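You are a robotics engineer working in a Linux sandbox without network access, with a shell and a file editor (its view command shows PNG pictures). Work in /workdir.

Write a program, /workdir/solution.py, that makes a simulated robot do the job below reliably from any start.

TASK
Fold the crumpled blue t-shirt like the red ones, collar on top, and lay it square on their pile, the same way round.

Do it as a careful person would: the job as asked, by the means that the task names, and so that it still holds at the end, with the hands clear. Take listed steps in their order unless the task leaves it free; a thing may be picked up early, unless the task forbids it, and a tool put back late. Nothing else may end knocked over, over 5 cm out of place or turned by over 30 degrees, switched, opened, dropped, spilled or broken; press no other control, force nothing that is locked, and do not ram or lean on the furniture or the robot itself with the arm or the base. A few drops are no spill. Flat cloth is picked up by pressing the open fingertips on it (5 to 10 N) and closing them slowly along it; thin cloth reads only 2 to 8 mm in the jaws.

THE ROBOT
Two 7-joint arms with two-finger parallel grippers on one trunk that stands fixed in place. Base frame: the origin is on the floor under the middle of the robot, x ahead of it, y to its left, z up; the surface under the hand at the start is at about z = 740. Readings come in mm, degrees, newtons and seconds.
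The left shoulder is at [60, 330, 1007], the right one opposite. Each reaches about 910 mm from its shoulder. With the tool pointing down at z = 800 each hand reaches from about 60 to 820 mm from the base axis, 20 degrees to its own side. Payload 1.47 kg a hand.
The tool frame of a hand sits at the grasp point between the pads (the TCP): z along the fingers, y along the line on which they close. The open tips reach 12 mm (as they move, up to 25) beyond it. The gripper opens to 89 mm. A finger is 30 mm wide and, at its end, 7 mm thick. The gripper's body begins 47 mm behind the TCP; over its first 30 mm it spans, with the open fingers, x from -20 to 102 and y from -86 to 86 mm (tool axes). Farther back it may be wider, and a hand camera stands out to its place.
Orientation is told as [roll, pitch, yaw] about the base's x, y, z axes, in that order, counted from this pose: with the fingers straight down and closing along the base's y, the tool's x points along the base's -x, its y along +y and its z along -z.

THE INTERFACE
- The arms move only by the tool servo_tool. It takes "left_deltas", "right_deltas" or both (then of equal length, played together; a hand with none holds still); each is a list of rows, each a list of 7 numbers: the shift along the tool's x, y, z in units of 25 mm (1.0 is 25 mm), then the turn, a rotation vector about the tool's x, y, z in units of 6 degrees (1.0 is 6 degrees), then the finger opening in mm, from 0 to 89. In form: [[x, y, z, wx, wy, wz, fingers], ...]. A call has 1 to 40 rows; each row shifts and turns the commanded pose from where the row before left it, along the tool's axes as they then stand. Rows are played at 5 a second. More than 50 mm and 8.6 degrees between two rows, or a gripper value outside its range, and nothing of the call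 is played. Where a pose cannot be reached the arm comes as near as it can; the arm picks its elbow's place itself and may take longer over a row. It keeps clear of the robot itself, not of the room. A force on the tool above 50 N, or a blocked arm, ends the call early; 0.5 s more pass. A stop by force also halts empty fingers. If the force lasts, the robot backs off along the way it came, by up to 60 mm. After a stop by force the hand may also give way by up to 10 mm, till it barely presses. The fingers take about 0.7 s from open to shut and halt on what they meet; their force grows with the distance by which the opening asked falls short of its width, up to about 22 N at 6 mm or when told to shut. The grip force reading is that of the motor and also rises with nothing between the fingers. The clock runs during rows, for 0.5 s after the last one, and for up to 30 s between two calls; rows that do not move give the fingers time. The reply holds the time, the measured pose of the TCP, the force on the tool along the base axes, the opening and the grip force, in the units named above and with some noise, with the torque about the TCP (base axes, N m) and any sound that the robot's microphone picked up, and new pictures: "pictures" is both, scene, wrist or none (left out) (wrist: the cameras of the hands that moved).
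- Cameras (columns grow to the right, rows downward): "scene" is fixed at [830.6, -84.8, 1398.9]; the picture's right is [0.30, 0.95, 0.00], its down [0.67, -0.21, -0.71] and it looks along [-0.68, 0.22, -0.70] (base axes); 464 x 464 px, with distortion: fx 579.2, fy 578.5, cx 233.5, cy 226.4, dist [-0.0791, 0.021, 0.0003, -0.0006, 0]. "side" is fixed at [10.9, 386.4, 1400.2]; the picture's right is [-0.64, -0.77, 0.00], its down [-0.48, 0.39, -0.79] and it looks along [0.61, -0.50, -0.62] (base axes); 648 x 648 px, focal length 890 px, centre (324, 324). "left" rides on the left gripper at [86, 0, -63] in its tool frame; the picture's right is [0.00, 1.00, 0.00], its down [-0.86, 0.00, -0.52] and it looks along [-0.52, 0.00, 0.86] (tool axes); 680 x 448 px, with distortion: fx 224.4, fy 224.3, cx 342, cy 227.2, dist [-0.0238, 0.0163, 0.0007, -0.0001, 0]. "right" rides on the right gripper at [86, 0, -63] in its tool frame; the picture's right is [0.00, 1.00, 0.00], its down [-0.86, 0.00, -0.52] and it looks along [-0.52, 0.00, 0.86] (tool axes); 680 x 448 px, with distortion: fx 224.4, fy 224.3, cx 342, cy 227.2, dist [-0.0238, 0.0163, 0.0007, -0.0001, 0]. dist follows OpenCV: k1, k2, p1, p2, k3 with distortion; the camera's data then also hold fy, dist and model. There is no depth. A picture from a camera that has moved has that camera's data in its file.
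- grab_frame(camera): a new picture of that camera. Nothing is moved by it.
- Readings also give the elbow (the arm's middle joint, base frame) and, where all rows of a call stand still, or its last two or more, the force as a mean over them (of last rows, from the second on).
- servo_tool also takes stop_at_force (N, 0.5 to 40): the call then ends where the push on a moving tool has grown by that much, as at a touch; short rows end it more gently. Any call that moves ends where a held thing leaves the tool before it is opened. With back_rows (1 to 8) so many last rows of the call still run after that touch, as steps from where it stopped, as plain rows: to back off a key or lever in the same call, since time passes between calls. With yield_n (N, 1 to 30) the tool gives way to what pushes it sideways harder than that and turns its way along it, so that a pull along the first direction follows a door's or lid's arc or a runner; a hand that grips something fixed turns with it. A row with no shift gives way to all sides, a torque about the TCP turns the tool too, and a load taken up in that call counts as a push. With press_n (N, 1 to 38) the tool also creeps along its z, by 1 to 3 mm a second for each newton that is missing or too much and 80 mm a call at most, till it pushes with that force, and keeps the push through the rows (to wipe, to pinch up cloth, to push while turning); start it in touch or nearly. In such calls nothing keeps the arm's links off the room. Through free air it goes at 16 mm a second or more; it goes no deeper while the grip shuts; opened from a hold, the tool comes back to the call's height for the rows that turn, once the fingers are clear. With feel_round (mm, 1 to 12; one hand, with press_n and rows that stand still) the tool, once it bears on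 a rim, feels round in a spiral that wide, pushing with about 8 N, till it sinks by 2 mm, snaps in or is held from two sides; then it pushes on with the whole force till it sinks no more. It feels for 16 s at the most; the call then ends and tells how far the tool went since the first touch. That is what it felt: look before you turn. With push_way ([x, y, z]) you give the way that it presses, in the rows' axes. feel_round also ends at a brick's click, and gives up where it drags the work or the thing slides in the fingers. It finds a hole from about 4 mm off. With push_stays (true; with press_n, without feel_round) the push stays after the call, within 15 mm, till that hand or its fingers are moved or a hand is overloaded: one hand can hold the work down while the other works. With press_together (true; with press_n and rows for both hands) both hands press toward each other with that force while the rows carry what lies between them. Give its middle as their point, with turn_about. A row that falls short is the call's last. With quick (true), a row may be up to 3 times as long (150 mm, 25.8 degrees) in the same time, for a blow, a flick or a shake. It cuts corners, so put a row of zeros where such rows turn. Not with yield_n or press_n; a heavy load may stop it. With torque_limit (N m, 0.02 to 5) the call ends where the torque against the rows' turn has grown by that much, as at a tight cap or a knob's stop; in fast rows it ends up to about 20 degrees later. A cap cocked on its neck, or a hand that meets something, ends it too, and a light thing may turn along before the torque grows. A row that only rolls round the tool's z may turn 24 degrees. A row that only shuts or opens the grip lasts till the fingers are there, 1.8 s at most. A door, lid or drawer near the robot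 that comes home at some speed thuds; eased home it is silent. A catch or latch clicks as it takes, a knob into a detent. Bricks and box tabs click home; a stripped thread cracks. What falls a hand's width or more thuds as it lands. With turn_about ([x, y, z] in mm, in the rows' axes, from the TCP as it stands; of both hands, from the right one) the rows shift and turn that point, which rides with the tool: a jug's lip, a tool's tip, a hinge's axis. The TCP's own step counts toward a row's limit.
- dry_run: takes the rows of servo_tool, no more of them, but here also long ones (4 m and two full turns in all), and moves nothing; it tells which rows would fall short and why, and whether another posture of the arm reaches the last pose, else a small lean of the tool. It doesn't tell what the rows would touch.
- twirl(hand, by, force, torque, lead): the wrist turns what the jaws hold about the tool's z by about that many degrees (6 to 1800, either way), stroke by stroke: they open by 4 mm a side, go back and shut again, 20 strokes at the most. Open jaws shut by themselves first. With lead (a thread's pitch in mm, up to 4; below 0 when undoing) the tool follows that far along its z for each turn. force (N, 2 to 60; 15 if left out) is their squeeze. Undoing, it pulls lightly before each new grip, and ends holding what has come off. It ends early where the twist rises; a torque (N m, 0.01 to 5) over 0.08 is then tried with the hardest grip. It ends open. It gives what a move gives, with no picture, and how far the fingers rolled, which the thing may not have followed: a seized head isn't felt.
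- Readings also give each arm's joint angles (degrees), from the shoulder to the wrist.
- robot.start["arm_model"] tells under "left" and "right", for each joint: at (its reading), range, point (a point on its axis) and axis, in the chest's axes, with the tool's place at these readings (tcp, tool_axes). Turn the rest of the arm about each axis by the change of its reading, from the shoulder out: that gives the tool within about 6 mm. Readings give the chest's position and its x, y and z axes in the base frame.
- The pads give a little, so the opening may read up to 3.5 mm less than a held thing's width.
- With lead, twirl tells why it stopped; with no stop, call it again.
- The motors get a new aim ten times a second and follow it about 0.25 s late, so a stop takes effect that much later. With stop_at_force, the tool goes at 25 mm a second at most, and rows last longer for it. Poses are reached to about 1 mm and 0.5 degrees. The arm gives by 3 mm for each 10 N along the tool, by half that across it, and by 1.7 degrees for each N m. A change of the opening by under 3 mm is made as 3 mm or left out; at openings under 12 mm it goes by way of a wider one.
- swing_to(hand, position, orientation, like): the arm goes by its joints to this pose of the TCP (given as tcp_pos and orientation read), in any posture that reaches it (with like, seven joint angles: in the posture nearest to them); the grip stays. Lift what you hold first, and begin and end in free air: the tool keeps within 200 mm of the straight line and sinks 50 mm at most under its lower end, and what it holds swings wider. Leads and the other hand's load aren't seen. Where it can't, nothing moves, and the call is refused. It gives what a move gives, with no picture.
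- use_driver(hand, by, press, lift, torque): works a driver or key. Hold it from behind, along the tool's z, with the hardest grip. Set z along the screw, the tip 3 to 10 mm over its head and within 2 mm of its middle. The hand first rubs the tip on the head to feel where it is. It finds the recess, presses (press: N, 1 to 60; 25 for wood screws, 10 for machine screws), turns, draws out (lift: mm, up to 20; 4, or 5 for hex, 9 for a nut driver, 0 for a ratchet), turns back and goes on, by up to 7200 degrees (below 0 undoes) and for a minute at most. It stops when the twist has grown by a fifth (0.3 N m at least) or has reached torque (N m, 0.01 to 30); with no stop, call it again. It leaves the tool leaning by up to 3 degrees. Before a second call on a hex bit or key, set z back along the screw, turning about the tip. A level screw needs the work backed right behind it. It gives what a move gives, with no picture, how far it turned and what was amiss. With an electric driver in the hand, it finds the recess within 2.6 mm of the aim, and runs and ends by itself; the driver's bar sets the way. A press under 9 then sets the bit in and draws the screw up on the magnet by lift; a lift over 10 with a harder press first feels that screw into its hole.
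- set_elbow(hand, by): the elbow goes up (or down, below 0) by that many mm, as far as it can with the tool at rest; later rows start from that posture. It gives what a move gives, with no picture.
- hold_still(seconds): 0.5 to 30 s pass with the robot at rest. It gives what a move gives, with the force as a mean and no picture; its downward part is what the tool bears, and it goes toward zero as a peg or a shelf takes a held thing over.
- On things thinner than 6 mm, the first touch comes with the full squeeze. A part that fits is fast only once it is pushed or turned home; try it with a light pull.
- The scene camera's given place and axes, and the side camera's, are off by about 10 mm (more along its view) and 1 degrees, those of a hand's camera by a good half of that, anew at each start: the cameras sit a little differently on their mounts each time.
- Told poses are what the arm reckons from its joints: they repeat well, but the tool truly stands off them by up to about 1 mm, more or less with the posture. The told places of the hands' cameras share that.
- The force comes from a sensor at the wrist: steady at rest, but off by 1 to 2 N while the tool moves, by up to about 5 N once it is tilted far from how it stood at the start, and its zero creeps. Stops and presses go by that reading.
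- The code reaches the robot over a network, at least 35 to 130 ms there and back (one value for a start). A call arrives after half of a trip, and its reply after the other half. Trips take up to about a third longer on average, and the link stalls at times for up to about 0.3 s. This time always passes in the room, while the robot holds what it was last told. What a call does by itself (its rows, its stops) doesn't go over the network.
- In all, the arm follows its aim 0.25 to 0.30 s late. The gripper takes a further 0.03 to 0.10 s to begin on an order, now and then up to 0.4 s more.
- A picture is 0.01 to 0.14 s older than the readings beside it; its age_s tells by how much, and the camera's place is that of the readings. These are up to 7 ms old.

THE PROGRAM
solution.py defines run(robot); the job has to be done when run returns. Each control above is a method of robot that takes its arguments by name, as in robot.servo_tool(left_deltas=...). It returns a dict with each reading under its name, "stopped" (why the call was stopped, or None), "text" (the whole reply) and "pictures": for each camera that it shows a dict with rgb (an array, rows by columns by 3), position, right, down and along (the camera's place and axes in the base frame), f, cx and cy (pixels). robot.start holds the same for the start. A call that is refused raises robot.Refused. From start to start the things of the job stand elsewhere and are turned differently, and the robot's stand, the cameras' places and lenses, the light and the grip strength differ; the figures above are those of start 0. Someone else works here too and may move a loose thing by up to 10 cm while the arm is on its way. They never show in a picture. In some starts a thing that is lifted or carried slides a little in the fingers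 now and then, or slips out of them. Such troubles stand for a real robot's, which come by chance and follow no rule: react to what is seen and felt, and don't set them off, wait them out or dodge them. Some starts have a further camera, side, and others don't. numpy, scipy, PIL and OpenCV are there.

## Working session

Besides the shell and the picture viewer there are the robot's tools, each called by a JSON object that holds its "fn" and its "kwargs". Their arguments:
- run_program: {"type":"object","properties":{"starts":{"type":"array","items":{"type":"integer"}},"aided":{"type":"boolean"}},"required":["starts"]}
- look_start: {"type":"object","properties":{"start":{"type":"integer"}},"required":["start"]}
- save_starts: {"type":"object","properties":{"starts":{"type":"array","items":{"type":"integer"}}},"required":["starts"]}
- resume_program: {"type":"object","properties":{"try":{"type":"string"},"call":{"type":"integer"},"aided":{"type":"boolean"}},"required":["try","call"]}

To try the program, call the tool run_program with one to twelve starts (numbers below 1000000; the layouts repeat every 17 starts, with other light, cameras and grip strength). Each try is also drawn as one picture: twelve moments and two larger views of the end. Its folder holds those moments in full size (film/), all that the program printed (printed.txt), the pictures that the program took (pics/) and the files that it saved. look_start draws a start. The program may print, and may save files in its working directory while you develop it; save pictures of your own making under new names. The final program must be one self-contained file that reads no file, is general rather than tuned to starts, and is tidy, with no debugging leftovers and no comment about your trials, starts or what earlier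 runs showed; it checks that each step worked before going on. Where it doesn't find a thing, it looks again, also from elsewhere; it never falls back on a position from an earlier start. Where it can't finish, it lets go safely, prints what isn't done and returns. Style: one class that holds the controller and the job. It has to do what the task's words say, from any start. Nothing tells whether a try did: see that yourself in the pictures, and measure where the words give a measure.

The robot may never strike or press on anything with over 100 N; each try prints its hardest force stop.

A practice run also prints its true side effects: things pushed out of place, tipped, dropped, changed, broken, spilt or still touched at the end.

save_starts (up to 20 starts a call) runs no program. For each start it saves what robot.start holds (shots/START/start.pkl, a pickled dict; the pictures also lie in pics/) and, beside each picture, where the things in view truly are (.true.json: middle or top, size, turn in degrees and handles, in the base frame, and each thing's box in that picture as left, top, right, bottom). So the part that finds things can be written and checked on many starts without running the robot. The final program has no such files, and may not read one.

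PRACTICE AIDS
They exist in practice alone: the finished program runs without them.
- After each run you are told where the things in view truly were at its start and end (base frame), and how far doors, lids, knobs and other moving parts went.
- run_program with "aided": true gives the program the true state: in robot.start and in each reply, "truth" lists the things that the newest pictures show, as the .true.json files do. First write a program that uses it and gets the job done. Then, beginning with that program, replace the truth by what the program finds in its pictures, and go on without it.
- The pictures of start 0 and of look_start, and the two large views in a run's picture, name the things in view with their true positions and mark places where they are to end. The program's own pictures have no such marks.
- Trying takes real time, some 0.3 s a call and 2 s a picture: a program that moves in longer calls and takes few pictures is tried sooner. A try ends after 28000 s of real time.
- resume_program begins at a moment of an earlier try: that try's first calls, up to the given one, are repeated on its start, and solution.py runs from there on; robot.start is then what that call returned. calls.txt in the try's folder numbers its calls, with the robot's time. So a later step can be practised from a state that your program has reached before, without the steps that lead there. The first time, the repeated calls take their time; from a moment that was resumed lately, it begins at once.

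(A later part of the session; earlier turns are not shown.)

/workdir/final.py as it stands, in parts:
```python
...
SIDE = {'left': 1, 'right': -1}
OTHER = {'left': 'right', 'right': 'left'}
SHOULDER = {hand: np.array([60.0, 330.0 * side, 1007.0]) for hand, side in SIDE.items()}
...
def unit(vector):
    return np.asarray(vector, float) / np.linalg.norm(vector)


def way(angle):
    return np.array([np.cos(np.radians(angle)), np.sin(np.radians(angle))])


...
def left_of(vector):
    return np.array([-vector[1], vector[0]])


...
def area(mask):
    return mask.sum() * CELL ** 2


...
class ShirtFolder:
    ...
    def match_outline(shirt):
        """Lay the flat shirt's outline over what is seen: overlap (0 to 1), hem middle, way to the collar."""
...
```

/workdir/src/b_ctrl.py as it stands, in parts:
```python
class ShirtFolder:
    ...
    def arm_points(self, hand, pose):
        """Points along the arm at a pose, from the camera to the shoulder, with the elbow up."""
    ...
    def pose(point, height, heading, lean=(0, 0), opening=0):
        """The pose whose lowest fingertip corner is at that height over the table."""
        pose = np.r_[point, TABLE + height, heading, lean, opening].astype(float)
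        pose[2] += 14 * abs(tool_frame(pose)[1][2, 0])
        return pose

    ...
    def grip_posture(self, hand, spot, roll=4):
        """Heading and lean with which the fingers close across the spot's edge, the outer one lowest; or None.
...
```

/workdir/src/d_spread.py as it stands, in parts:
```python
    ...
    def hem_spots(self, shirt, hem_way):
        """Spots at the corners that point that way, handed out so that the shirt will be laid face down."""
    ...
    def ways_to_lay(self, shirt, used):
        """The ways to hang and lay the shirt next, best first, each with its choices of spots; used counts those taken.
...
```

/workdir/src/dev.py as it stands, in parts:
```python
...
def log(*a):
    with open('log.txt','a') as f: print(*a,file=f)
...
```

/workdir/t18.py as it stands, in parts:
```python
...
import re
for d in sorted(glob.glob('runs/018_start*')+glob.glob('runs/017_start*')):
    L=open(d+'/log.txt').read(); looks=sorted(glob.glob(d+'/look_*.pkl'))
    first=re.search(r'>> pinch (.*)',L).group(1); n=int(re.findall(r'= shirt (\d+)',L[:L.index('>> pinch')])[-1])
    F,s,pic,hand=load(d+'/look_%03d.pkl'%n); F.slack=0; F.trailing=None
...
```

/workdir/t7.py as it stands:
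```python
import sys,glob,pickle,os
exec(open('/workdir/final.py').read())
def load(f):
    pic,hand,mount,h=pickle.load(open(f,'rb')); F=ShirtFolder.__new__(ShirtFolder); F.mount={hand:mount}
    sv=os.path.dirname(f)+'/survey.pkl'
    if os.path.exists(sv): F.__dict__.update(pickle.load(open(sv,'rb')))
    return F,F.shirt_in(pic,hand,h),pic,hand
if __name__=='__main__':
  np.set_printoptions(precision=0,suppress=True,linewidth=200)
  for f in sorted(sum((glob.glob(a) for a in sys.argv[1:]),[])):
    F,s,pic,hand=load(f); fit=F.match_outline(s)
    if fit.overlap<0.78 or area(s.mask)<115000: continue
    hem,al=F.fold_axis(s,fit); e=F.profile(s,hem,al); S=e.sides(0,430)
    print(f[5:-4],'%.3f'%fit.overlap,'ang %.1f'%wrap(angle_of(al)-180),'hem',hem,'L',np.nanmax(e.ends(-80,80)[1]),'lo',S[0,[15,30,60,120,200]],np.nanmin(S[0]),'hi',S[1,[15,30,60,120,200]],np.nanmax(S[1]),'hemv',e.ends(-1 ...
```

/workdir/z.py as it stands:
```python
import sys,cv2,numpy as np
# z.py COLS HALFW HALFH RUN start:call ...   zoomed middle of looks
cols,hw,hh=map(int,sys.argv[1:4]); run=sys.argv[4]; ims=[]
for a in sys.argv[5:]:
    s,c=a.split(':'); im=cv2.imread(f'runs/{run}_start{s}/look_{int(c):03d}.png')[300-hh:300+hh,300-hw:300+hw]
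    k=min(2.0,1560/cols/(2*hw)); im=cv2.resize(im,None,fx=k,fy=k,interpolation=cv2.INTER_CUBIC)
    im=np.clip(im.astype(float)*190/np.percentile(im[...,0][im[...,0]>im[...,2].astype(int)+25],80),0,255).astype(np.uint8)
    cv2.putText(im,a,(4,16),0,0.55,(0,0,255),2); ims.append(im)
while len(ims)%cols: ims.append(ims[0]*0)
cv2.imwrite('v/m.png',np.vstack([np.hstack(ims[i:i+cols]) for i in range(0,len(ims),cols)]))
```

{"fn": "run_program", "kwargs": {"starts": [613,614,615,616,619,620,621,623,626,627,628,632], "aided": true}}

```text
start 613: the program ran to its end; ended at 271 s after 105 calls; force stops 0; side effects: none; picture: runs/020_start613/film.png
truly, at the start (base frame, mm): blue t-shirt middle [622.0, 49.0, 766.0], its own corners (two of the hem, then the upper outer ends) [[637.0, 37.0, 741.0], [624.0, 102.0, 741.0], [616.0, 143.0, 745.0], [660.0, -43.0, 741.0]], the middle of its top edge [660.0, 157.0, 741.0], 24% lying open; folded red t-shirt middle [525.0, -344.0, 771.0], turned -89.0 degrees; folded red t-shirt middle [535.0, -340.0, 750.0], turned -91.0 degrees
truly, at the end (base frame, mm): blue t-shirt middle [514.0, -342.0, 795.0], its own corners (two of the hem, then the upper outer ends) [[593.0, -325.0, 787.0], [580.0, -384.0, 791.0], [537.0, -314.0, 798.0], [535.0, -351.0, 787.0]], the middle of its top edge [633.0, -343.0, 783.0], 29% lying open; folded red t-shirt middle [525.0, -344.0, 771.0], turned -89.0 degrees; folded red t-shirt middle [535.0, -340.0, 750.0], turned -91.0 degrees

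start 614: the program ran to its end; ended at 283 s after 119 calls; force stops 2, the hardest at 50 N; side effects: none; picture: runs/020_start614/film.png
truly, at the start (base frame, mm): blue t-shirt middle [490.0, -12.0, 766.0], its own corners (two of the hem, then the upper outer ends) [[507.0, -19.0, 741.0], [478.0, 41.0, 741.0], [460.0, 79.0, 745.0], [549.0, -91.0, 741.0]], the middle of its top edge [500.0, 103.0, 741.0], 24% lying open; folded red t-shirt middle [375.0, -345.0, 771.0], turned -89.0 degrees; folded red t-shirt middle [385.0, -340.0, 750.0], turned -91.0 degrees
truly, at the end (base frame, mm): blue t-shirt middle [372.0, -339.0, 796.0], its own corners (two of the hem, then the upper outer ends) [[452.0, -323.0, 787.0], [432.0, -369.0, 787.0], [401.0, -378.0, 792.0], [388.0, -302.0, 792.0]], the middle of its top edge [484.0, -324.0, 783.0], 29% lying open; folded red t-shirt middle [375.0, -345.0, 771.0], turned -89.0 degrees; folded red t-shirt middle [385.0, -340.0, 750.0], turned -91.0 degrees

start 615: the program ran to its end; ended at 421 s after 161 calls; force stops 0; side effects: child tee is still touched; picture: runs/020_start615/film.png
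truly, at the start (base frame, mm): blue t-shirt middle [608.0, -337.0, 766.0], its own corners (two of the hem, then the upper outer ends) [[626.0, -342.0, 741.0], [589.0, -287.0, 741.0], [566.0, -252.0, 745.0], [678.0, -407.0, 741.0]], the middle of its top edge [602.0, -222.0, 741.0], 24% lying open; folded red t-shirt middle [525.0, -745.0, 771.0], turned -89.0 degrees
truly, at the end (base frame, mm): blue t-shirt middle [585.0, -242.0, 745.0], its own corners (two of the hem, then the upper outer ends) [[416.0, -48.0, 745.0], [620.0, -69.0, 742.0], [834.0, -257.0, 748.0], [376.0, -403.0, 751.0]], the middle of its top edge [638.0, -426.0, 746.0], 85% lying open; wicker wash basket middle [860.0, 230.0, 785.0], turned -82.0 degrees

start 616: the program ran to its end; ended at 277 s after 105 calls; force stops 0; side effects: none; picture: runs/020_start616/film.png
truly, at the start (base frame, mm): blue t-shirt middle [516.0, 24.0, 766.0], its own corners (two of the hem, then the upper outer ends) [[535.0, 20.0, 741.0], [494.0, 73.0, 741.0], [467.0, 105.0, 745.0], [591.0, -40.0, 741.0]], the middle of its top edge [501.0, 138.0, 741.0], 24% lying open; folded red t-shirt middle [425.0, -395.0, 771.0], turned -89.0 degrees; folded red t-shirt middle [435.0, -390.0, 750.0], turned -91.0 degrees
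truly, at the end (base frame, mm): blue t-shirt middle [416.0, -397.0, 796.0], its own corners (two of the hem, then the upper outer ends) [[502.0, -325.0, 803.0], [504.0, -413.0, 787.0], [455.0, -362.0, 806.0], [415.0, -318.0, 803.0]], the middle of its top edge [523.0, -399.0, 793.0], 27% lying open; folded red t-shirt middle [425.0, -395.0, 771.0], turned -89.0 degrees; folded red t-shirt middle [435.0, -390.0, 750.0], turned -91.0 degrees

start 619: the program ran to its end; ended at 284 s after 110 calls; force stops 1, the hardest at 50 N; side effects: none; picture: runs/020_start619/film.png
truly, at the start (base frame, mm): blue t-shirt middle [545.0, 34.0, 766.0], its own corners (two of the hem, then the upper outer ends) [[562.0, 25.0, 741.0], [538.0, 87.0, 741.0], [523.0, 126.0, 745.0], [597.0, -50.0, 741.0]], the middle of its top edge [565.0, 147.0, 741.0], 24% lying open; folded red t-shirt middle [475.0, -394.0, 771.0], turned -89.0 degrees; folded red t-shirt middle [485.0, -390.0, 750.0], turned -91.0 degrees
truly, at the end (base frame, mm): blue t-shirt middle [467.0, -391.0, 795.0], its own corners (two of the hem, then the upper outer ends) [[552.0, -369.0, 792.0], [543.0, -396.0, 787.0], [517.0, -391.0, 793.0], [472.0, -316.0, 796.0]], the middle of its top edge [570.0, -385.0, 788.0], 25% lying open; folded red t-shirt middle [475.0, -394.0, 771.0], turned -89.0 degrees; folded red t-shirt middle [485.0, -390.0, 750.0], turned -91.0 degrees

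start 620: the program ran to its end; ended at 422 s after 176 calls; force stops 1, the hardest at 50 N; side effects: tee pile is still touched; child tee is still touched; picture: runs/020_start620/film.png
truly, at the start (base frame, mm): blue t-shirt middle [571.0, 84.0, 766.0], its own corners (two of the hem, then the upper outer ends) [[587.0, 73.0, 741.0], [568.0, 137.0, 741.0], [555.0, 177.0, 745.0], [617.0, -4.0, 741.0]], the middle of its top edge [599.0, 195.0, 741.0], 24% lying open; folded red t-shirt middle [475.0, -245.0, 771.0], turned -89.0 degrees; folded red t-shirt middle [485.0, -241.0, 750.0], turned -91.0 degrees
truly, at the end (base frame, mm): blue t-shirt middle [533.0, 116.0, 744.0], its own corners (two of the hem, then the upper outer ends) [[757.0, 274.0, 749.0], [757.0, -11.0, 752.0], [431.0, -114.0, 749.0], [439.0, 311.0, 741.0]], the middle of its top edge [332.0, 107.0, 742.0], 94% lying open; folded red t-shirt middle [488.0, -195.0, 750.0], turned -83.0 degrees; folded red t-shirt middle [479.0, -215.0, 769.0], turned -81.0 degrees

start 621: the program ran to its end; ended at 422 s after 162 calls; force stops 1, the hardest at 50 N; side effects: child tee is still touched; picture: runs/020_start621/film.png
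truly, at the start (base frame, mm): blue t-shirt middle [572.0, 182.0, 766.0], its own corners (two of the hem, then the upper outer ends) [[589.0, 173.0, 741.0], [563.0, 235.0, 741.0], [546.0, 273.0, 745.0], [628.0, 100.0, 741.0]], the middle of its top edge [587.0, 296.0, 741.0], 24% lying open; folded red t-shirt middle [525.0, -145.0, 771.0], turned -89.0 degrees; folded red t-shirt middle [535.0, -141.0, 750.0], turned -91.0 degrees
truly, at the end (base frame, mm): blue t-shirt middle [427.0, 228.0, 1008.0], its own corners (two of the hem, then the upper outer ends) [[424.0, 90.0, 1216.0], [382.0, 4.0, 931.0], [435.0, 269.0, 750.0], [428.0, 360.0, 1214.0]], the middle of its top edge [408.0, 393.0, 970.0], 17% lying open

start 623: the program ran to its end; ended at 423 s after 153 calls; force stops 1, the hardest at 60 N; side effects: child tee is still touched; picture: runs/020_start623/film.png
truly, at the start (base frame, mm): blue t-shirt middle [597.0, -15.0, 766.0], its own corners (two of the hem, then the upper outer ends) [[612.0, -26.0, 741.0], [595.0, 38.0, 741.0], [583.0, 79.0, 745.0], [641.0, -104.0, 741.0]], the middle of its top edge [627.0, 96.0, 741.0], 24% lying open; folded red t-shirt middle [575.0, -394.0, 771.0], turned -89.0 degrees; folded red t-shirt middle [585.0, -390.0, 750.0], turned -91.0 degrees
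truly, at the end (base frame, mm): blue t-shirt middle [676.0, 4.0, 1009.0], its own corners (two of the hem, then the upper outer ends) [[653.0, -157.0, 1207.0], [650.0, -141.0, 915.0], [685.0, 25.0, 742.0], [663.0, 134.0, 1201.0]], the middle of its top edge [698.0, 179.0, 955.0], 17% lying open

start 626: the program ran to its end; ended at 288 s after 110 calls; force stops 0; side effects: none; picture: runs/020_start626/film.png
truly, at the start (base frame, mm): blue t-shirt middle [604.0, -123.0, 766.0], its own corners (two of the hem, then the upper outer ends) [[623.0, -127.0, 741.0], [581.0, -74.0, 741.0], [555.0, -42.0, 745.0], [680.0, -186.0, 741.0]], the middle of its top edge [588.0, -9.0, 741.0], 24% lying open; folded red t-shirt middle [525.0, -444.0, 771.0], turned -89.0 degrees; folded red t-shirt middle [535.0, -440.0, 750.0], turned -91.0 degrees
truly, at the end (base frame, mm): blue t-shirt middle [595.0, 3.0, 744.0], its own corners (two of the hem, then the upper outer ends) [[402.0, -184.0, 750.0], [653.0, -186.0, 742.0], [841.0, 36.0, 741.0], [393.0, 150.0, 745.0]], the middle of its top edge [640.0, 188.0, 742.0], 93% lying open; wicker wash basket middle [860.0, 530.0, 785.0], turned -82.0 degrees
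Not done: the shirt could not be spread out

start 627: the program ran to its end; ended at 421 s after 157 calls; force stops 1, the hardest at 50 N; side effects: child tee is still touched; picture: runs/020_start627/film.png
truly, at the start (base frame, mm): blue t-shirt middle [468.0, 123.0, 766.0], its own corners (two of the hem, then the upper outer ends) [[487.0, 120.0, 741.0], [442.0, 169.0, 741.0], [413.0, 200.0, 745.0], [548.0, 64.0, 741.0]], the middle of its top edge [444.0, 235.0, 741.0], 24% lying open; folded red t-shirt middle [375.0, -295.0, 771.0], turned -89.0 degrees; folded red t-shirt middle [385.0, -291.0, 750.0], turned -91.0 degrees
truly, at the end (base frame, mm): blue t-shirt middle [548.0, 108.0, 1073.0], its own corners (two of the hem, then the upper outer ends) [[571.0, -59.0, 1001.0], [551.0, -78.0, 1160.0], [572.0, 177.0, 1139.0], [588.0, 164.0, 855.0]], the middle of its top edge [537.0, 274.0, 1086.0], 16% lying open

start 628: the program ran to its end; ended at 267 s after 109 calls; force stops 1, the hardest at 75 N; side effects: none; picture: runs/020_start628/film.png
truly, at the start (base frame, mm): blue t-shirt middle [457.0, -44.0, 766.0], its own corners (two of the hem, then the upper outer ends) [[474.0, -53.0, 741.0], [450.0, 9.0, 741.0], [434.0, 48.0, 745.0], [510.0, -128.0, 741.0]], the middle of its top edge [476.0, 69.0, 741.0], 24% lying open; folded red t-shirt middle [375.0, -395.0, 771.0], turned -89.0 degrees; folded red t-shirt middle [385.0, -390.0, 750.0], turned -91.0 degrees
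truly, at the end (base frame, mm): blue t-shirt middle [367.0, -381.0, 794.0], its own corners (two of the hem, then the upper outer ends) [[450.0, -329.0, 790.0], [434.0, -392.0, 787.0], [429.0, -356.0, 798.0], [366.0, -332.0, 790.0]], the middle of its top edge [483.0, -384.0, 783.0], 28% lying open; folded red t-shirt middle [375.0, -395.0, 771.0], turned -89.0 degrees; folded red t-shirt middle [385.0, -390.0, 750.0], turned -91.0 degrees

start 632: the program ran to its end; ended at 225 s after 91 calls; force stops 0; side effects: none; picture: runs/020_start632/film.png
truly, at the start (base frame, mm): blue t-shirt middle [608.0, -337.0, 766.0], its own corners (two of the hem, then the upper outer ends) [[626.0, -342.0, 741.0], [590.0, -286.0, 741.0], [566.0, -252.0, 745.0], [678.0, -407.0, 741.0]], the middle of its top edge [602.0, -222.0, 741.0], 24% lying open; folded red t-shirt middle [525.0, -744.0, 771.0], turned -89.0 degrees; folded red t-shirt middle [535.0, -740.0, 750.0], turned -91.0 degrees
truly, at the end (base frame, mm): blue t-shirt middle [502.0, -732.0, 797.0], its own corners (two of the hem, then the upper outer ends) [[610.0, -658.0, 793.0], [537.0, -828.0, 799.0], [523.0, -721.0, 805.0], [493.0, -712.0, 787.0]], the middle of its top edge [606.0, -726.0, 785.0], 28% lying open; folded red t-shirt middle [510.0, -733.0, 771.0], turned -93.0 degrees; folded red t-shirt middle [518.0, -738.0, 750.0], turned -93.0 degrees
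```

```bash
cd /workdir; ls -ld --time-style=full-iso runs/019* runs/02* | cut -c30-
```

```text
6 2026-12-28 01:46:17.785763679 +0000 runs/019_start524
6 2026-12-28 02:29:23.497872740 +0000 runs/020_start613
8 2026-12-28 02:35:47.901888954 +0000 runs/020_start614
8 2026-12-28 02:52:26.517931074 +0000 runs/020_start615
6 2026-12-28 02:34:03.569884553 +0000 runs/020_start616
6 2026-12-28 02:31:42.489878603 +0000 runs/020_start619
8 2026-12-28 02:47:01.365917359 +0000 runs/020_start620
8 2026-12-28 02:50:47.777926909 +0000 runs/020_start621
8 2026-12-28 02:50:37.337926469 +0000 runs/020_start623
8 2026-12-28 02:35:16.737887639 +0000 runs/020_start626
8 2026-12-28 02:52:18.693930744 +0000 runs/020_start627
6 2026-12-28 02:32:25.201880404 +0000 runs/020_start628
6 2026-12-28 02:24:29.365860334 +0000 runs/020_start632
```

```bash
cd /workdir; for d in runs/020_start*; do echo "== $d $(( ${d##*start} % 17 ))"; grep -E '^>> (lay_|fold_sides|fetch|trail|push|open)|= package|lies_on_pile|Trace|END|ENOUGH|= shirt|lies_ready|fold_in_half|next_lay' $d/log.txt | sed -E 's/  = shirt ([0-9]+).*/\1/; s/  = next_lay \[([a-zA-Z ]+) .*/\1/; s/>> lay_by.*/L/; s/  = lies_ready False//; s/  = lies_ready True/READY/; s/>> (fold_sides|fetch|trail|push_pile|open_up|lay_on_pile).*/\U\1/; s/  = package .*length=([0-9.]+) width=([0-9.]+) fault=([-0-9.inf]+).*/[\1x\2 f\3]/; s/  = fold_in_half \[.*/HALF/; s/  = //' | tr '\n' ' ' | sed 's/  */ /g'; echo; done; python3 t9.py 020; python3 t9.py 019
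```

```text
== runs/020_start613 1
4 ends L 13 tips L 23 hem L 34 shoulders L 47 READY FOLD_SIDES 60 75 HALF LAY_ON_PILE 89 [228x190 f-11] 105 [228x190 f-10] lies_on_pile True END 271.1 
== runs/020_start614 2
4 ends L 16 tips L 26 flank L 36 hem L 48 READY FOLD_SIDES 59 71 81 89 HALF LAY_ON_PILE 101 [221x206 f-5.09] 119 [221x202 f-7.63] lies_on_pile True END 283.1 
== runs/020_start615 3
4 ends L 15 trailing corners L 26 READY FOLD_SIDES 36 45 52 65 HALF LAY_ON_PILE 74 [224x206 f7.46] OPEN_UP TRAIL 85 ends L 94 trailing corners L 103 fold L 113 fold L 124 tips L 135 flank L 145 flank L 158 hem L ENOUGH 
== runs/020_start616 4
4 ends L 15 tips L 25 flank L 35 hem L 48 READY FOLD_SIDES 61 76 HALF LAY_ON_PILE 88 [213x198 f-5.01] 105 [214x190 f-8] lies_on_pile True END 277.4 
== runs/020_start619 7
4 ends L 13 tips L 25 flank L 34 hem L 45 READY FOLD_SIDES 59 74 82 HALF LAY_ON_PILE 92 [220x189 f-7.3] 110 [216x180 f-8.91] lies_on_pile True END 284.1 
== runs/020_start620 8
4 ends L 14 tips L 24 flank L 34 hem L 47 READY FOLD_SIDES 61 72 83 92 100 104 fold L 114 flank L 124 hem L 136 shoulders L 146 READY FOLD_SIDES 150 READY 162 READY 174 ENOUGH 
== runs/020_start621 9
4 ends L 15 tips L 26 flank L 33 flank L 43 flank L 54 flank L 64 flank L 74 flank L 84 hem L 98 READY FOLD_SIDES 109 117 125 HALF LAY_ON_PILE 136 [222x210 f2] OPEN_UP TRAIL 145 ends L 156 trailing corners L ENOUGH 
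== runs/020_start623 11
4 ends L 13 fold L 23 hem L 34 READY FOLD_SIDES 45 55 67 HALF LAY_ON_PILE 78 [213x234 f22] OPEN_UP 84 ends L 94 ends L TRAIL 107 ends L 120 tips L 135 flank L 147 flank L ENOUGH 
== runs/020_start626 14
4 ends L 14 tips L 24 trailing corners L 36 flank L 48 flank L 59 flank L 69 shoulders L 75 flank L 86 flank L 98 flank L 108 shoulders L END 287.6 
== runs/020_start627 15
4 ends L 14 trailing corners L 27 READY FOLD_SIDES 38 51 HALF LAY_ON_PILE 61 [204x207 f1.72] OPEN_UP TRAIL 72 ends L 82 ends L 91 fold L 96 fold L 106 fold L 113 fold L 123 tips L 133 fold L 143 tips L 153 flank L ENOUGH 
== runs/020_start628 16
4 ends L 14 tips L 24 flank L 34 hem L 44 READY FOLD_SIDES 51 READY 65 79 HALF LAY_ON_PILE 91 [226x198 f-3] 109 [228x198 f-8] lies_on_pile True END 266.7 
== runs/020_start632 3
4 ends L 14 trailing corners L 25 READY FOLD_SIDES 33 41 52 HALF LAY_ON_PILE 62 [217x197 f-9.36] PUSH_PILE 85 [216x197 f-10.4] lies_on_pile True PUSH_PILE 91 [219x197 f-10] lies_on_pile True END 225.3 
613 table [188. 226.] pile [190. 228.] a-1 fill 0.92 mid [1. 7.] | out R [-10. -10.  -6.  -6.] L [ 8.  4. -0.  0.] near [-4. -1. -8.] far [-16.  -1.  -9.  -4. -12.] | seen [1. 0.] 0.0
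614 table [202. 218.] pile [202. 221.] a-2 fill 0.89 mid [ 7. 10.] | out R [-16. -14.  -8.   0.] L [-8. 10.  8. 12.] near [-14. -11. -17.] far [-12.  -6.  -5.  -2.   3.] | seen [4. 3.] 0.0
616 table [198. 210.] pile [190. 214.] a-1 fill 0.91 mid [ 2. -6.] | out R [6. 6. 4. 8.] L [-16. -12.  -6. -10.] near [-12.  -9. -14.] far [-12. -10. -17. -16. -28.] | seen [ 1. -3.] 0.0
619 table [187. 216.] pile [180. 216.] a-0 fill 0.91 mid [-3. -1.] | out R [-12. -10. -10.  -2.] L [-4. -8. -6. -6.] near [-8. -5. -8.] far [-24. -17. -23. -22. -22.] | seen [-1.  2.] -0.0
628 table [196. 222.] pile [198. 228.] a-1 fill 0.89 mid [7. 8.] | out R [-16. -14. -12.  -6.] L [ 4.  8. 10. 12.] near [-10.  -7. -12.] far [ -7.   2.  -4.  -4. -10.] | seen [ 5. -0.] -0.0
632 table [213. 234.] pile [197. 219.] a-6 fill 0.90 mid [-15. -32.] | out R [26. 32. 38. 16.] L [-20. -32. -36. -38.] near [ 12.   7. -12.] far [ -28.  -34.  -35.  -23. -179.] | seen [  1. -43.] 0.0Traceback (most recent call last):
  File "/workdir/t9.py", line 13, in <module>
    s0=load(fs[-2])[0].shirt_in(*load(fs[-2])[2:],20); c0,sz0,_=cv2.minAreaRect(GRID[s0.mask].astype(np.float32))
            ~~^^^^
IndexError: list index out of range
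```

```bash
cd /workdir; grep -hE 'force|!!' runs/020_start*/log.txt | grep -v 'as was asked' | grep -v 'stop_at' | wc -l; for d in runs/020_start*; do grep -E '^[0-9]+ t=.*\| +[a-zA-Z!]' $d/log.txt | grep -v 'grew\|has grown' | sed "s/^/${d##*start} /" | cut -c1-330; done | head -60
```

```text
67
613 1 t=3.0 re=3 n10 l 401,420,1025 o0,0,-180 F0,-0,0 w89.0| r 508,-331,1188 o0,14,180 F-0,0,0 w89.0| 
613 3 t=5.8 re=8 n5 l 568,52,1188 o-0,14,180 F0,0,-0 w89.0| r 400,-340,1025 o-0,-0,-180 F0,-0,0 w89.0| 
613 5 t=8.3 re=16 n6 l 637,190,842 o4,0,176 F1,2,0 w48.3| r 681,-78,844 o-4,0,-156 F1,-0,2 w48.3| 
613 6 t=10.4 re=43 n7 l 634,180,766 o4,0,176 F-1,1,5 w48.3| r 676,-72,766 o-4,0,-156 F-1,-0,5 w48.6| 
613 7 t=13.2 re=117 n6 l 633,157,769 o4,0,176 F-1,1,6 w3.8| r 668,-50,769 o-4,0,-156 F0,-1,7 w3.5| 
613 8 t=17.4 re=203 n13 l 533,114,1245 o0,8,156 F0,0,-0 w3.5| r 560,-68,1244 o0,16,-152 F0,0,-0 w3.5| 
613 9 t=20.3 re=256 n35 l 526,158,1245 o0,8,156 F0,-1,-0 w3.5| r 566,-110,1244 o0,16,-152 F-0,1,-0 w3.5| stopped in row 11 (right hand): the forc
613 10 t=25.5 re=353 n19 l 428,361,905 o0,-0,-176 F0,-0,0 w3.5| r 647,248,908 o0,34,-135 F-0,0,-0 w3.5| 
613 11 t=27.9 re=380 n4 l 428,361,975 o0,-0,-176 F-0,0,0 w39.7| r 647,248,977 o0,36,-135 F0,-0,-0 w39.7| 
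613 12 t=30.9 re=384 n7 l 521,211,1188 o0,14,-180 F0,-0,0 w89.0| r 401,-341,1023 o0,0,-180 F-0,0,-0 w89.0| 
613 14 t=34.2 re=393 n6 l 714,129,842 o-4,0,-126 F-0,0,0 w48.0| r 506,73,846 o-4,16,168 F0,-0,-0 w48.0| 
613 15 t=37.1 re=418 n7 l 711,131,767 o-4,-0,-126 F-1,0,3 w48.3| r 504,74,768 o-4,16,168 F1,1,2 w48.0| 
613 16 t=37.9 re=432 n1 l 711,131,767 o-4,-0,-126 F-1,1,4 w48.6| r 504,75,768 o-4,16,168 F-0,0,4 w48.3| 
613 17 t=45.0 re=536 n6 l 692,144,770 o-3,0,-126 F0,0,6 w4.5| r 508,99,769 o-4,16,168 F1,0,5 w3.2| 
613 18 t=49.5 re=601 n18 l 576,111,1250 o0,14,157 F0,0,0 w2.9| r 519,-54,1247 o-0,10,-149 F0,0,-0 w2.9| 
613 19 t=53.0 re=644 n35 l 597,166,1248 o-0,15,157 F-0,-2,-0 w2.9| r 498,-109,1247 o-0,10,-149 F1,2,0 w3.2| stopped in row 14 (left hand): the force
613 20 t=59.2 re=733 n24 l 426,167,774 o-0,0,156 F1,-1,1 w2.9| r 422,-113,778 o0,-0,-149 F1,2,0 w3.2| 
613 21 t=61.1 re=755 n6 l 385,167,843 o-0,0,156 F0,0,0 w29.4| r 382,-113,847 o0,-0,-149 F0,-0,-0 w30.1| 
613 22 t=63.0 re=758 n5 l 523,26,1188 o0,14,-180 F0,0,0 w89.0| r 401,-342,1025 o-0,-0,180 F0,0,-0 w89.0| 
613 24 t=66.3 re=765 n9 l 404,174,841 o-3,0,41 F0,0,0 w54.1| r 384,-130,840 o-3,0,131 F0,-0,0 w54.1| 
613 25 t=69.1 re=789 n7 l 404,176,765 o-3,0,41 F1,0,0 w54.1| r 384,-129,764 o-3,0,131 F1,-0,0 w54.1| 
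613 26 t=70.0 re=801 n1 l 403,175,764 o-3,0,41 F0,0,3 w54.1| r 385,-129,764 o-3,0,131 F0,-0,2 w54.1| 
613 27 t=70.8 re=812 n1 l 404,175,764 o-3,0,41 F0,0,5 w54.4| r 385,-128,764 o-3,0,131 F-0,-0,6 w54.4| 
613 28 t=77.5 re=913 n6 l 422,154,767 o-4,-0,41 F-1,2,10 w6.7| r 406,-110,766 o-3,0,132 F-2,-1,11 w7.7| 
613 29 t=82.8 re=988 n23 l 430,146,1234 o0,0,170 F1,0,-1 w2.9| r 433,-89,1235 o0,-0,-170 F0,-0,-0 w3.2| 
613 30 t=84.8 re=1008 n10 l 430,162,1234 o0,0,170 F-0,-1,0 w2.9| r 432,-106,1235 o-0,-0,-170 F0,2,-0 w3.2| stopped in row 6 (right hand): the force
613 31 t=90.6 re=1078 n25 l 763,161,779 o-2,4,135 F0,-1,1 w2.9| r 761,-101,778 o4,7,-134 F0,1,-0 w3.2| 
613 32 t=92.8 re=1100 n6 l 794,196,850 o-7,10,134 F0,0,0 w29.4| r 792,-137,850 o7,12,-134 F0,-0,0 w30.1| 
613 33 t=94.8 re=1108 n6 l 522,31,1186 o0,14,-180 F1,1,-1 w88.3| r 401,-341,1025 o-0,1,-180 F-0,-0,0 w89.0| 
613 35 t=98.5 re=1116 n7 l 399,120,843 o3,0,-86 F0,1,0 w47.7| r 411,-130,842 o-3,0,94 F0,-0,-0 w48.3| 
613 36 t=101.4 re=1138 n7 l 400,122,765 o4,-0,-86 F0,0,1 w47.7| r 413,-128,765 o-3,-0,94 F1,-0,2 w48.3| 
613 37 t=102.2 re=1149 n1 l 400,122,765 o4,-0,-86 F0,0,3 w48.0| r 413,-128,764 o-3,-0,94 F0,-0,5 w48.6| 
613 38 t=103.1 re=1158 n1 l 400,122,765 o3,-0,-86 F-0,1,6 w48.0| r 413,-128,764 o-3,-0,94 F0,-0,5 w48.6| 
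613 39 t=110.2 re=1243 n6 l 425,123,767 o4,-0,-86 F1,0,5 w3.2| r 437,-126,767 o-4,-0,94 F1,0,5 w3.2| 
613 40 t=113.8 re=1283 n14 l 606,141,1225 o13,-5,-90 F0,0,0 w2.9| r 605,-85,1223 o-14,-6,92 F0,-0,-1 w3.2| 
613 41 t=115.9 re=1303 n11 l 606,166,1224 o13,-5,-90 F0,-1,0 w2.9| r 606,-110,1224 o-14,-6,92 F0,1,-1 w3.2| stopped in row 7 (right hand): the force
613 42 t=120.8 re=1361 n21 l 424,159,777 o0,-0,-89 F0,0,-0 w2.9| r 425,-104,776 o-0,0,91 F0,0,0 w2.9| 
613 43 t=122.7 re=1377 n6 l 383,159,848 o0,-0,-89 F1,0,0 w30.1| r 385,-104,846 o-0,0,91 F0,0,-0 w30.1| 
613 44 t=124.7 re=1380 n6 l 401,398,1026 o0,-0,180 F0,0,0 w89.0| r 401,-342,1024 o-0,-0,-180 F0,-0,-0 w88.3| 
613 46 t=127.9 re=1385 n5 l 522,27,1186 o-1,14,-180 F0,0,0 w89.0| r 400,-341,1024 o-0,-0,180 F-0,-0,0 w88.3| 
613 48 t=130.9 re=1393 n6 l 779,-120,848 o-4,44,153 F1,1,2 w48.0| r 530,-211,844 o-4,16,-176 F1,-0,0 w48.3| 
613 49 t=133.0 re=1405 n7 l 774,-124,769 o-4,44,153 F-1,1,5 w48.3| r 529,-205,768 o-4,16,-176 F-0,0,2 w48.3| 
613 50 t=133.9 re=1414 n1 l 774,-124,769 o-4,44,153 F-0,1,6 w48.3| r 529,-205,768 o-4,16,-176 F-1,-0,4 w48.6| 
613 51 t=140.5 re=1483 n6 l 784,-102,770 o-5,44,152 F0,0,6 w3.5| r 528,-180,770 o-4,16,-176 F0,0,4 w3.5| 
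613 52 t=143.4 re=1520 n10 l 767,12,776 o16,50,162 F0,0,0 w1.9| r 491,26,788 o-28,33,176 F0,-0,-0 w2.9| 
613 57 t=154.4 re=1631 n6 l 400,397,1024 o-0,0,-180 F0,1,0 w89.0| r 400,-341,1023 o-0,0,-180 F0,0,0 w89.0| 
613 59 t=160.5 re=1640 n5 l 531,23,1187 o-0,14,180 F0,0,0 w89.0| r 400,-342,1026 o0,0,180 F0,-0,0 w89.0| 
613 61 t=163.6 re=1646 n5 l 401,398,1024 o0,0,180 F0,1,0 w89.0| r 400,-341,1026 o0,0,-180 F0,-0,-0 w89.0| 
613 63 t=171.9 re=1659 n8 l 510,237,843 o4,16,-175 F1,0,0 w48.3| r 740,186,846 o6,56,-142 F0,0,-1 w48.3| 
613 64 t=173.9 re=1671 n7 l 512,233,768 o4,16,-175 F0,0,3 w48.3| r 741,188,767 o5,56,-143 F1,-0,2 w48.3| 
613 65 t=174.8 re=1680 n1 l 512,233,768 o4,16,-175 F-0,1,5 w48.3| r 741,188,767 o5,56,-143 F-1,-1,3 w48.3| 
613 66 t=181.9 re=1768 n6 l 514,208,770 o4,16,-175 F0,0,6 w3.8| r 754,169,768 o5,56,-142 F0,-0,3 w3.5| 
613 67 t=185.3 re=1818 n9 l 508,47,795 o30,29,-168 F0,1,0 w3.5| r 754,85,774 o-10,59,-150 F0,-0,-0 w3.5| 
613 72 t=197.7 re=1925 n5 l 400,397,1026 o0,0,-180 F0,1,-0 w89.0| r 400,-344,1023 o-0,-0,180 F0,-0,0 w89.0| 
613 74 t=204.8 re=1933 n5 l 530,27,1188 o-0,14,-180 F1,1,0 w89.0| r 400,-342,1024 o-0,0,-180 F0,-0,-0 w89.0| 
613 76 t=208.2 re=1941 n5 l 401,397,1024 o0,0,-180 F1,1,1 w89.0| r 400,-342,1025 o-0,0,180 F-0,0,-0 w89.0| 
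613 78 t=214.4 re=1951 n7 l 397,89,842 o3,-4,-87 F1,1,0 w54.7| r 402,-56,842 o-3,-4,93 F0,-0,-0 w54.7| 
613 79 t=216.4 re=1964 n7 l 396,90,766 o3,-4,-87 F0,1,3 w55.0| r 400,-56,766 o-3,-4,93 F0,-0,1 w55.0| 
613 80 t=217.3 re=1974 n1 l 396,90,765 o3,-4,-87 F-0,1,3 w55.0| r 400,-56,765 o-4,-4,93 F-0,-0,3 w55.0| 
613 81 t=218.2 re=1983 n1 l 396,90,765 o3,-4,-87 F0,1,4 w55.7| r 400,-56,765 o-4,-4,93 F-0,-0,3 w55.0| 
```

```bash
cd /workdir; cat > t19.py <<'EOF'
from t7 import *
def why(F,spots):
    r=[]
    for hand,spot in spots.items():
        own,other=(e.edge-SHOULDER[hand][:2] for e in(spot,spots[OTHER[hand]]))
        r.append('%s:%.0f%s'%(hand[0],-SIDE[hand]*other@left_of(unit(own)),'' if other@own<own@own else '*'))
    P={h:F.grip_posture(h,s) for h,s in spots.items()}
    d=min(cdist(*(F.arm_points(h,F.pose(s.edge-36*s.out,z,*P[h])) for h,s in spots.items())).min() for z in(0,90)) if all(P.values()) else -1
    return [np.round(spots[h].edge).astype(int).tolist() for h in SIDE],r,'cross %.2f'%unit(spots['left'].edge-spots['right'].edge)[1],[round(P[h][0]) if P[h] else None for h in SIDE],round(d)
if __name__=='__main__':
  for a in sys.argv[2:]:
    st,c=a.split(':'); F,s,pic,hand=load('runs/%s_start%s/look_%03d.pkl'%(sys.argv[1],st,int(c))); F.slack=0; F.trailing=way(-90*F.free_side) if int(c)<20 else None
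    print(a,'%.2f'%F.match_outline(s).overlap,area(s.mask),s.face_up)
    for how,ch in F.ways_to_lay(s,Counter()):
        if how in('tips','ends'): break
        if not ch: print('   ',how,'none')
        for sp in ch: print('   ',how,*why(F,sp))
EOF
python3 t19.py 020 613:13 614:16 616:15 619:13 620:14 621:15 623:13 626:14 628:14 627:14; python3 z.py 4 300 300 020 613:13 614:16 616:15 619:13 620:14 621:15 623:13 626:14
```

```text
613:13 0.56 79624.0 False
    trailing corners [[712, 126], [491, 79]] ['l:111', 'r:-117*'] cross 0.21 [-135, -45] 103
614:16 0.51 73272.0 False
    trailing corners [[663, 121], [433, 93]] ['l:102', 'r:-154*'] cross 0.12 [-135, -45] 99
616:15 0.52 74732.0 False
    trailing corners [[646, 128], [428, 84]] ['l:113', 'r:-134*'] cross 0.20 [-135, -45] 99
619:13 0.54 77708.0 False
    trailing corners [[682, 122], [445, 93]] ['l:103', 'r:-156*'] cross 0.12 [-135, -45] 99
620:14 0.55 78720.0 False
    trailing corners [[644, 96], [437, 75]] ['l:97', 'r:-136*'] cross 0.10 [-135, -45] 80
621:15 0.55 79368.0 False
    trailing corners [[717, 155], [491, 123]] ['l:89', 'r:-142*'] cross 0.14 [-135, -45] 85
623:13 0.55 78404.0 False
    fold [[421, 347], [560, 61]] ['l:291*', 'r:311*'] cross 0.90 [-57, 123] 199
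    fold [[560, 61], [421, 347]] ['l:-185', 'r:-257'] cross -0.90 [-57, 123] 121
    fold [[540, 425], [773, 201]] ['l:265*', 'r:319'] cross 0.69 [-57, None] -1
    fold [[773, 201], [540, 425]] ['l:-179', 'r:-317'] cross -0.69 [-57, None] -1
626:14 0.54 77532.0 False
    trailing corners [[718, 118], [492, 86]] ['l:100', 'r:-134*'] cross 0.14 [-135, -45] 93
628:14 0.49 70460.0 False
    trailing corners [[632, 108], [419, 81]] ['l:102', 'r:-143*'] cross 0.12 [-135, -45] 88
627:14 0.53 75816.0 False
    trailing corners [[658, 134], [433, 79]] ['l:122', 'r:-129*'] cross 0.24 [-135, -45] 110
```

View /workdir/v/m.png

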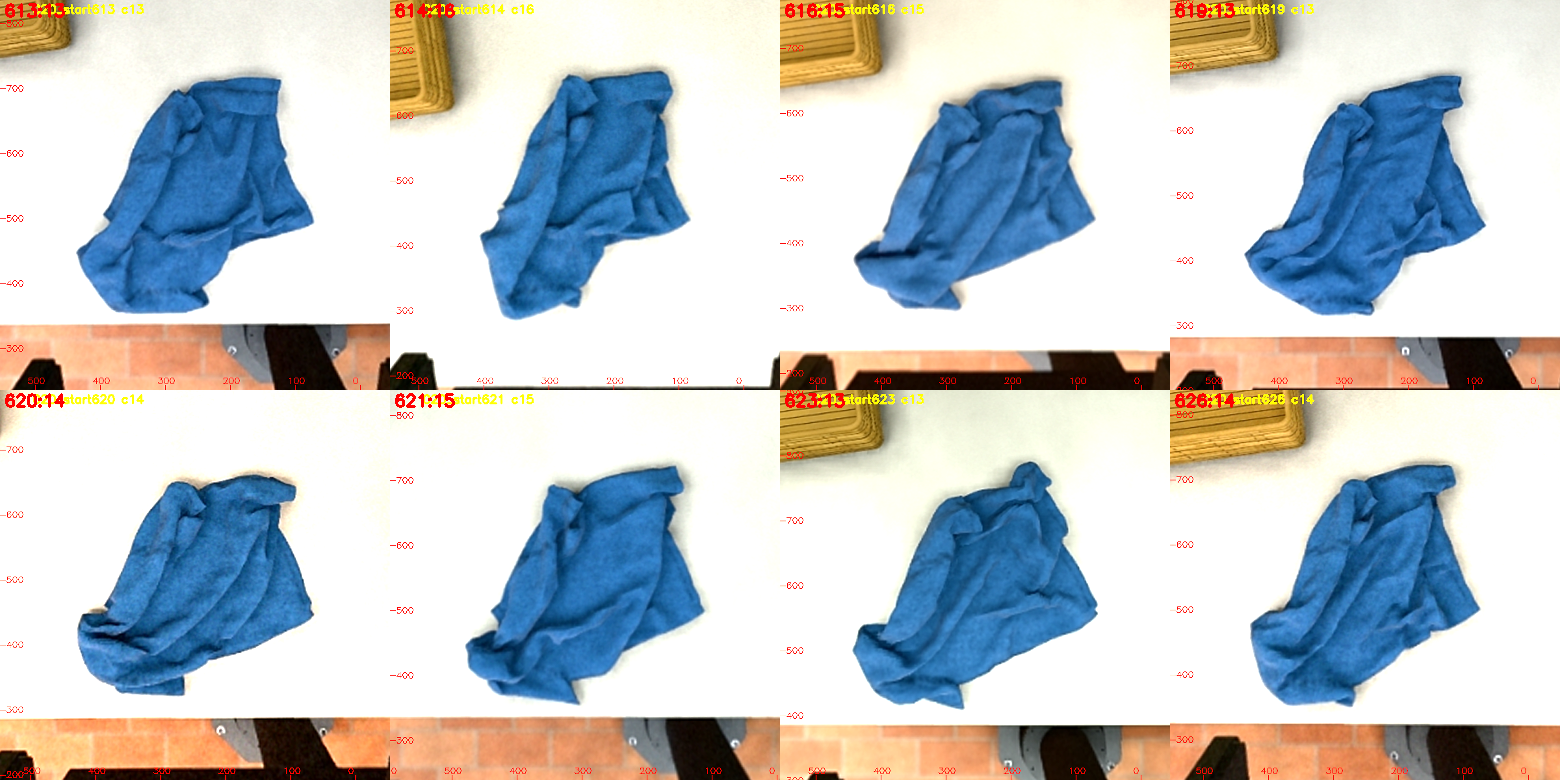

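```bash
cd /workdir; cat > t20.py <<'EOF'
from t19 import *
import re
for d in sorted(glob.glob('runs/018_start*')+glob.glob('runs/017_start*')):
    L=open(d+'/log.txt').read()
    if '>> lay_by_hem' not in L: continue
    i=L.index('>> lay_by_hem'); n=int(re.findall(r'= shirt (\d+)',L[:i])[-1])
    F,s,pic,hand=load(d+'/look_%03d.pkl'%n); sp=F.hem_spots(s,way(-90*F.free_side))
    seg=L[i:L.index('= shirt',i)] if '= shirt' in L[i:] else ''
    print(d[5:],why(F,sp[0])[1::3] if sp else None,'SHORT' if '!!' in seg else '')
EOF
python3 t20.py; python3 z.py 5 300 300 020 621:26 621:33 621:43 621:54 621:64 621:74 621:84 621:98 626:24 626:36 626:48 626:59 626:69 626:75 626:86 626:98 626:108 613:23 614:26 616:25
```

```text
017_start409 (['l:117', 'r:-128*'], 105) 
017_start410 (['l:103', 'r:-152*'], 100) 
017_start411 (['l:162', 'r:-58*'], 175) 
017_start413 (['l:89', 'r:-156*'], 86) 
017_start414 (['l:115', 'r:-129*'], 102) 
017_start415 (['l:115', 'r:-120*'], 99) 
017_start416 (['l:119', 'r:-123*'], 104) 
017_start417 (['l:89', 'r:-122*'], 84) 
017_start419 (['l:97', 'r:-110*'], 148) 
017_start422 (['l:111', 'r:-124*'], 143) 
017_start428 (['l:159', 'r:-69*'], 184) 
017_start434 (['l:105', 'r:-126*'], 100) 
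018_start511 (['l:108', 'r:-112*'], 90) 
018_start512 (['l:126', 'r:-125*'], 109) 
018_start513 (['l:185', 'r:-5*'], 176) 
018_start514 (['l:112', 'r:-141*'], 104) 
018_start516 (['l:115', 'r:-137*'], 107) 
018_start517 (['l:107', 'r:-128*'], 91) 
018_start518 (['l:107', 'r:-113*'], 81) 
018_start519 (['l:96', 'r:-133*'], 90) 
018_start521 (['l:120', 'r:-112*'], 185) 
018_start524 (['l:125', 'r:-109*'], 116) 
018_start525 (['l:110', 'r:-138*'], 96) 
018_start526 (['l:107', 'r:-141*'], 95) 
```

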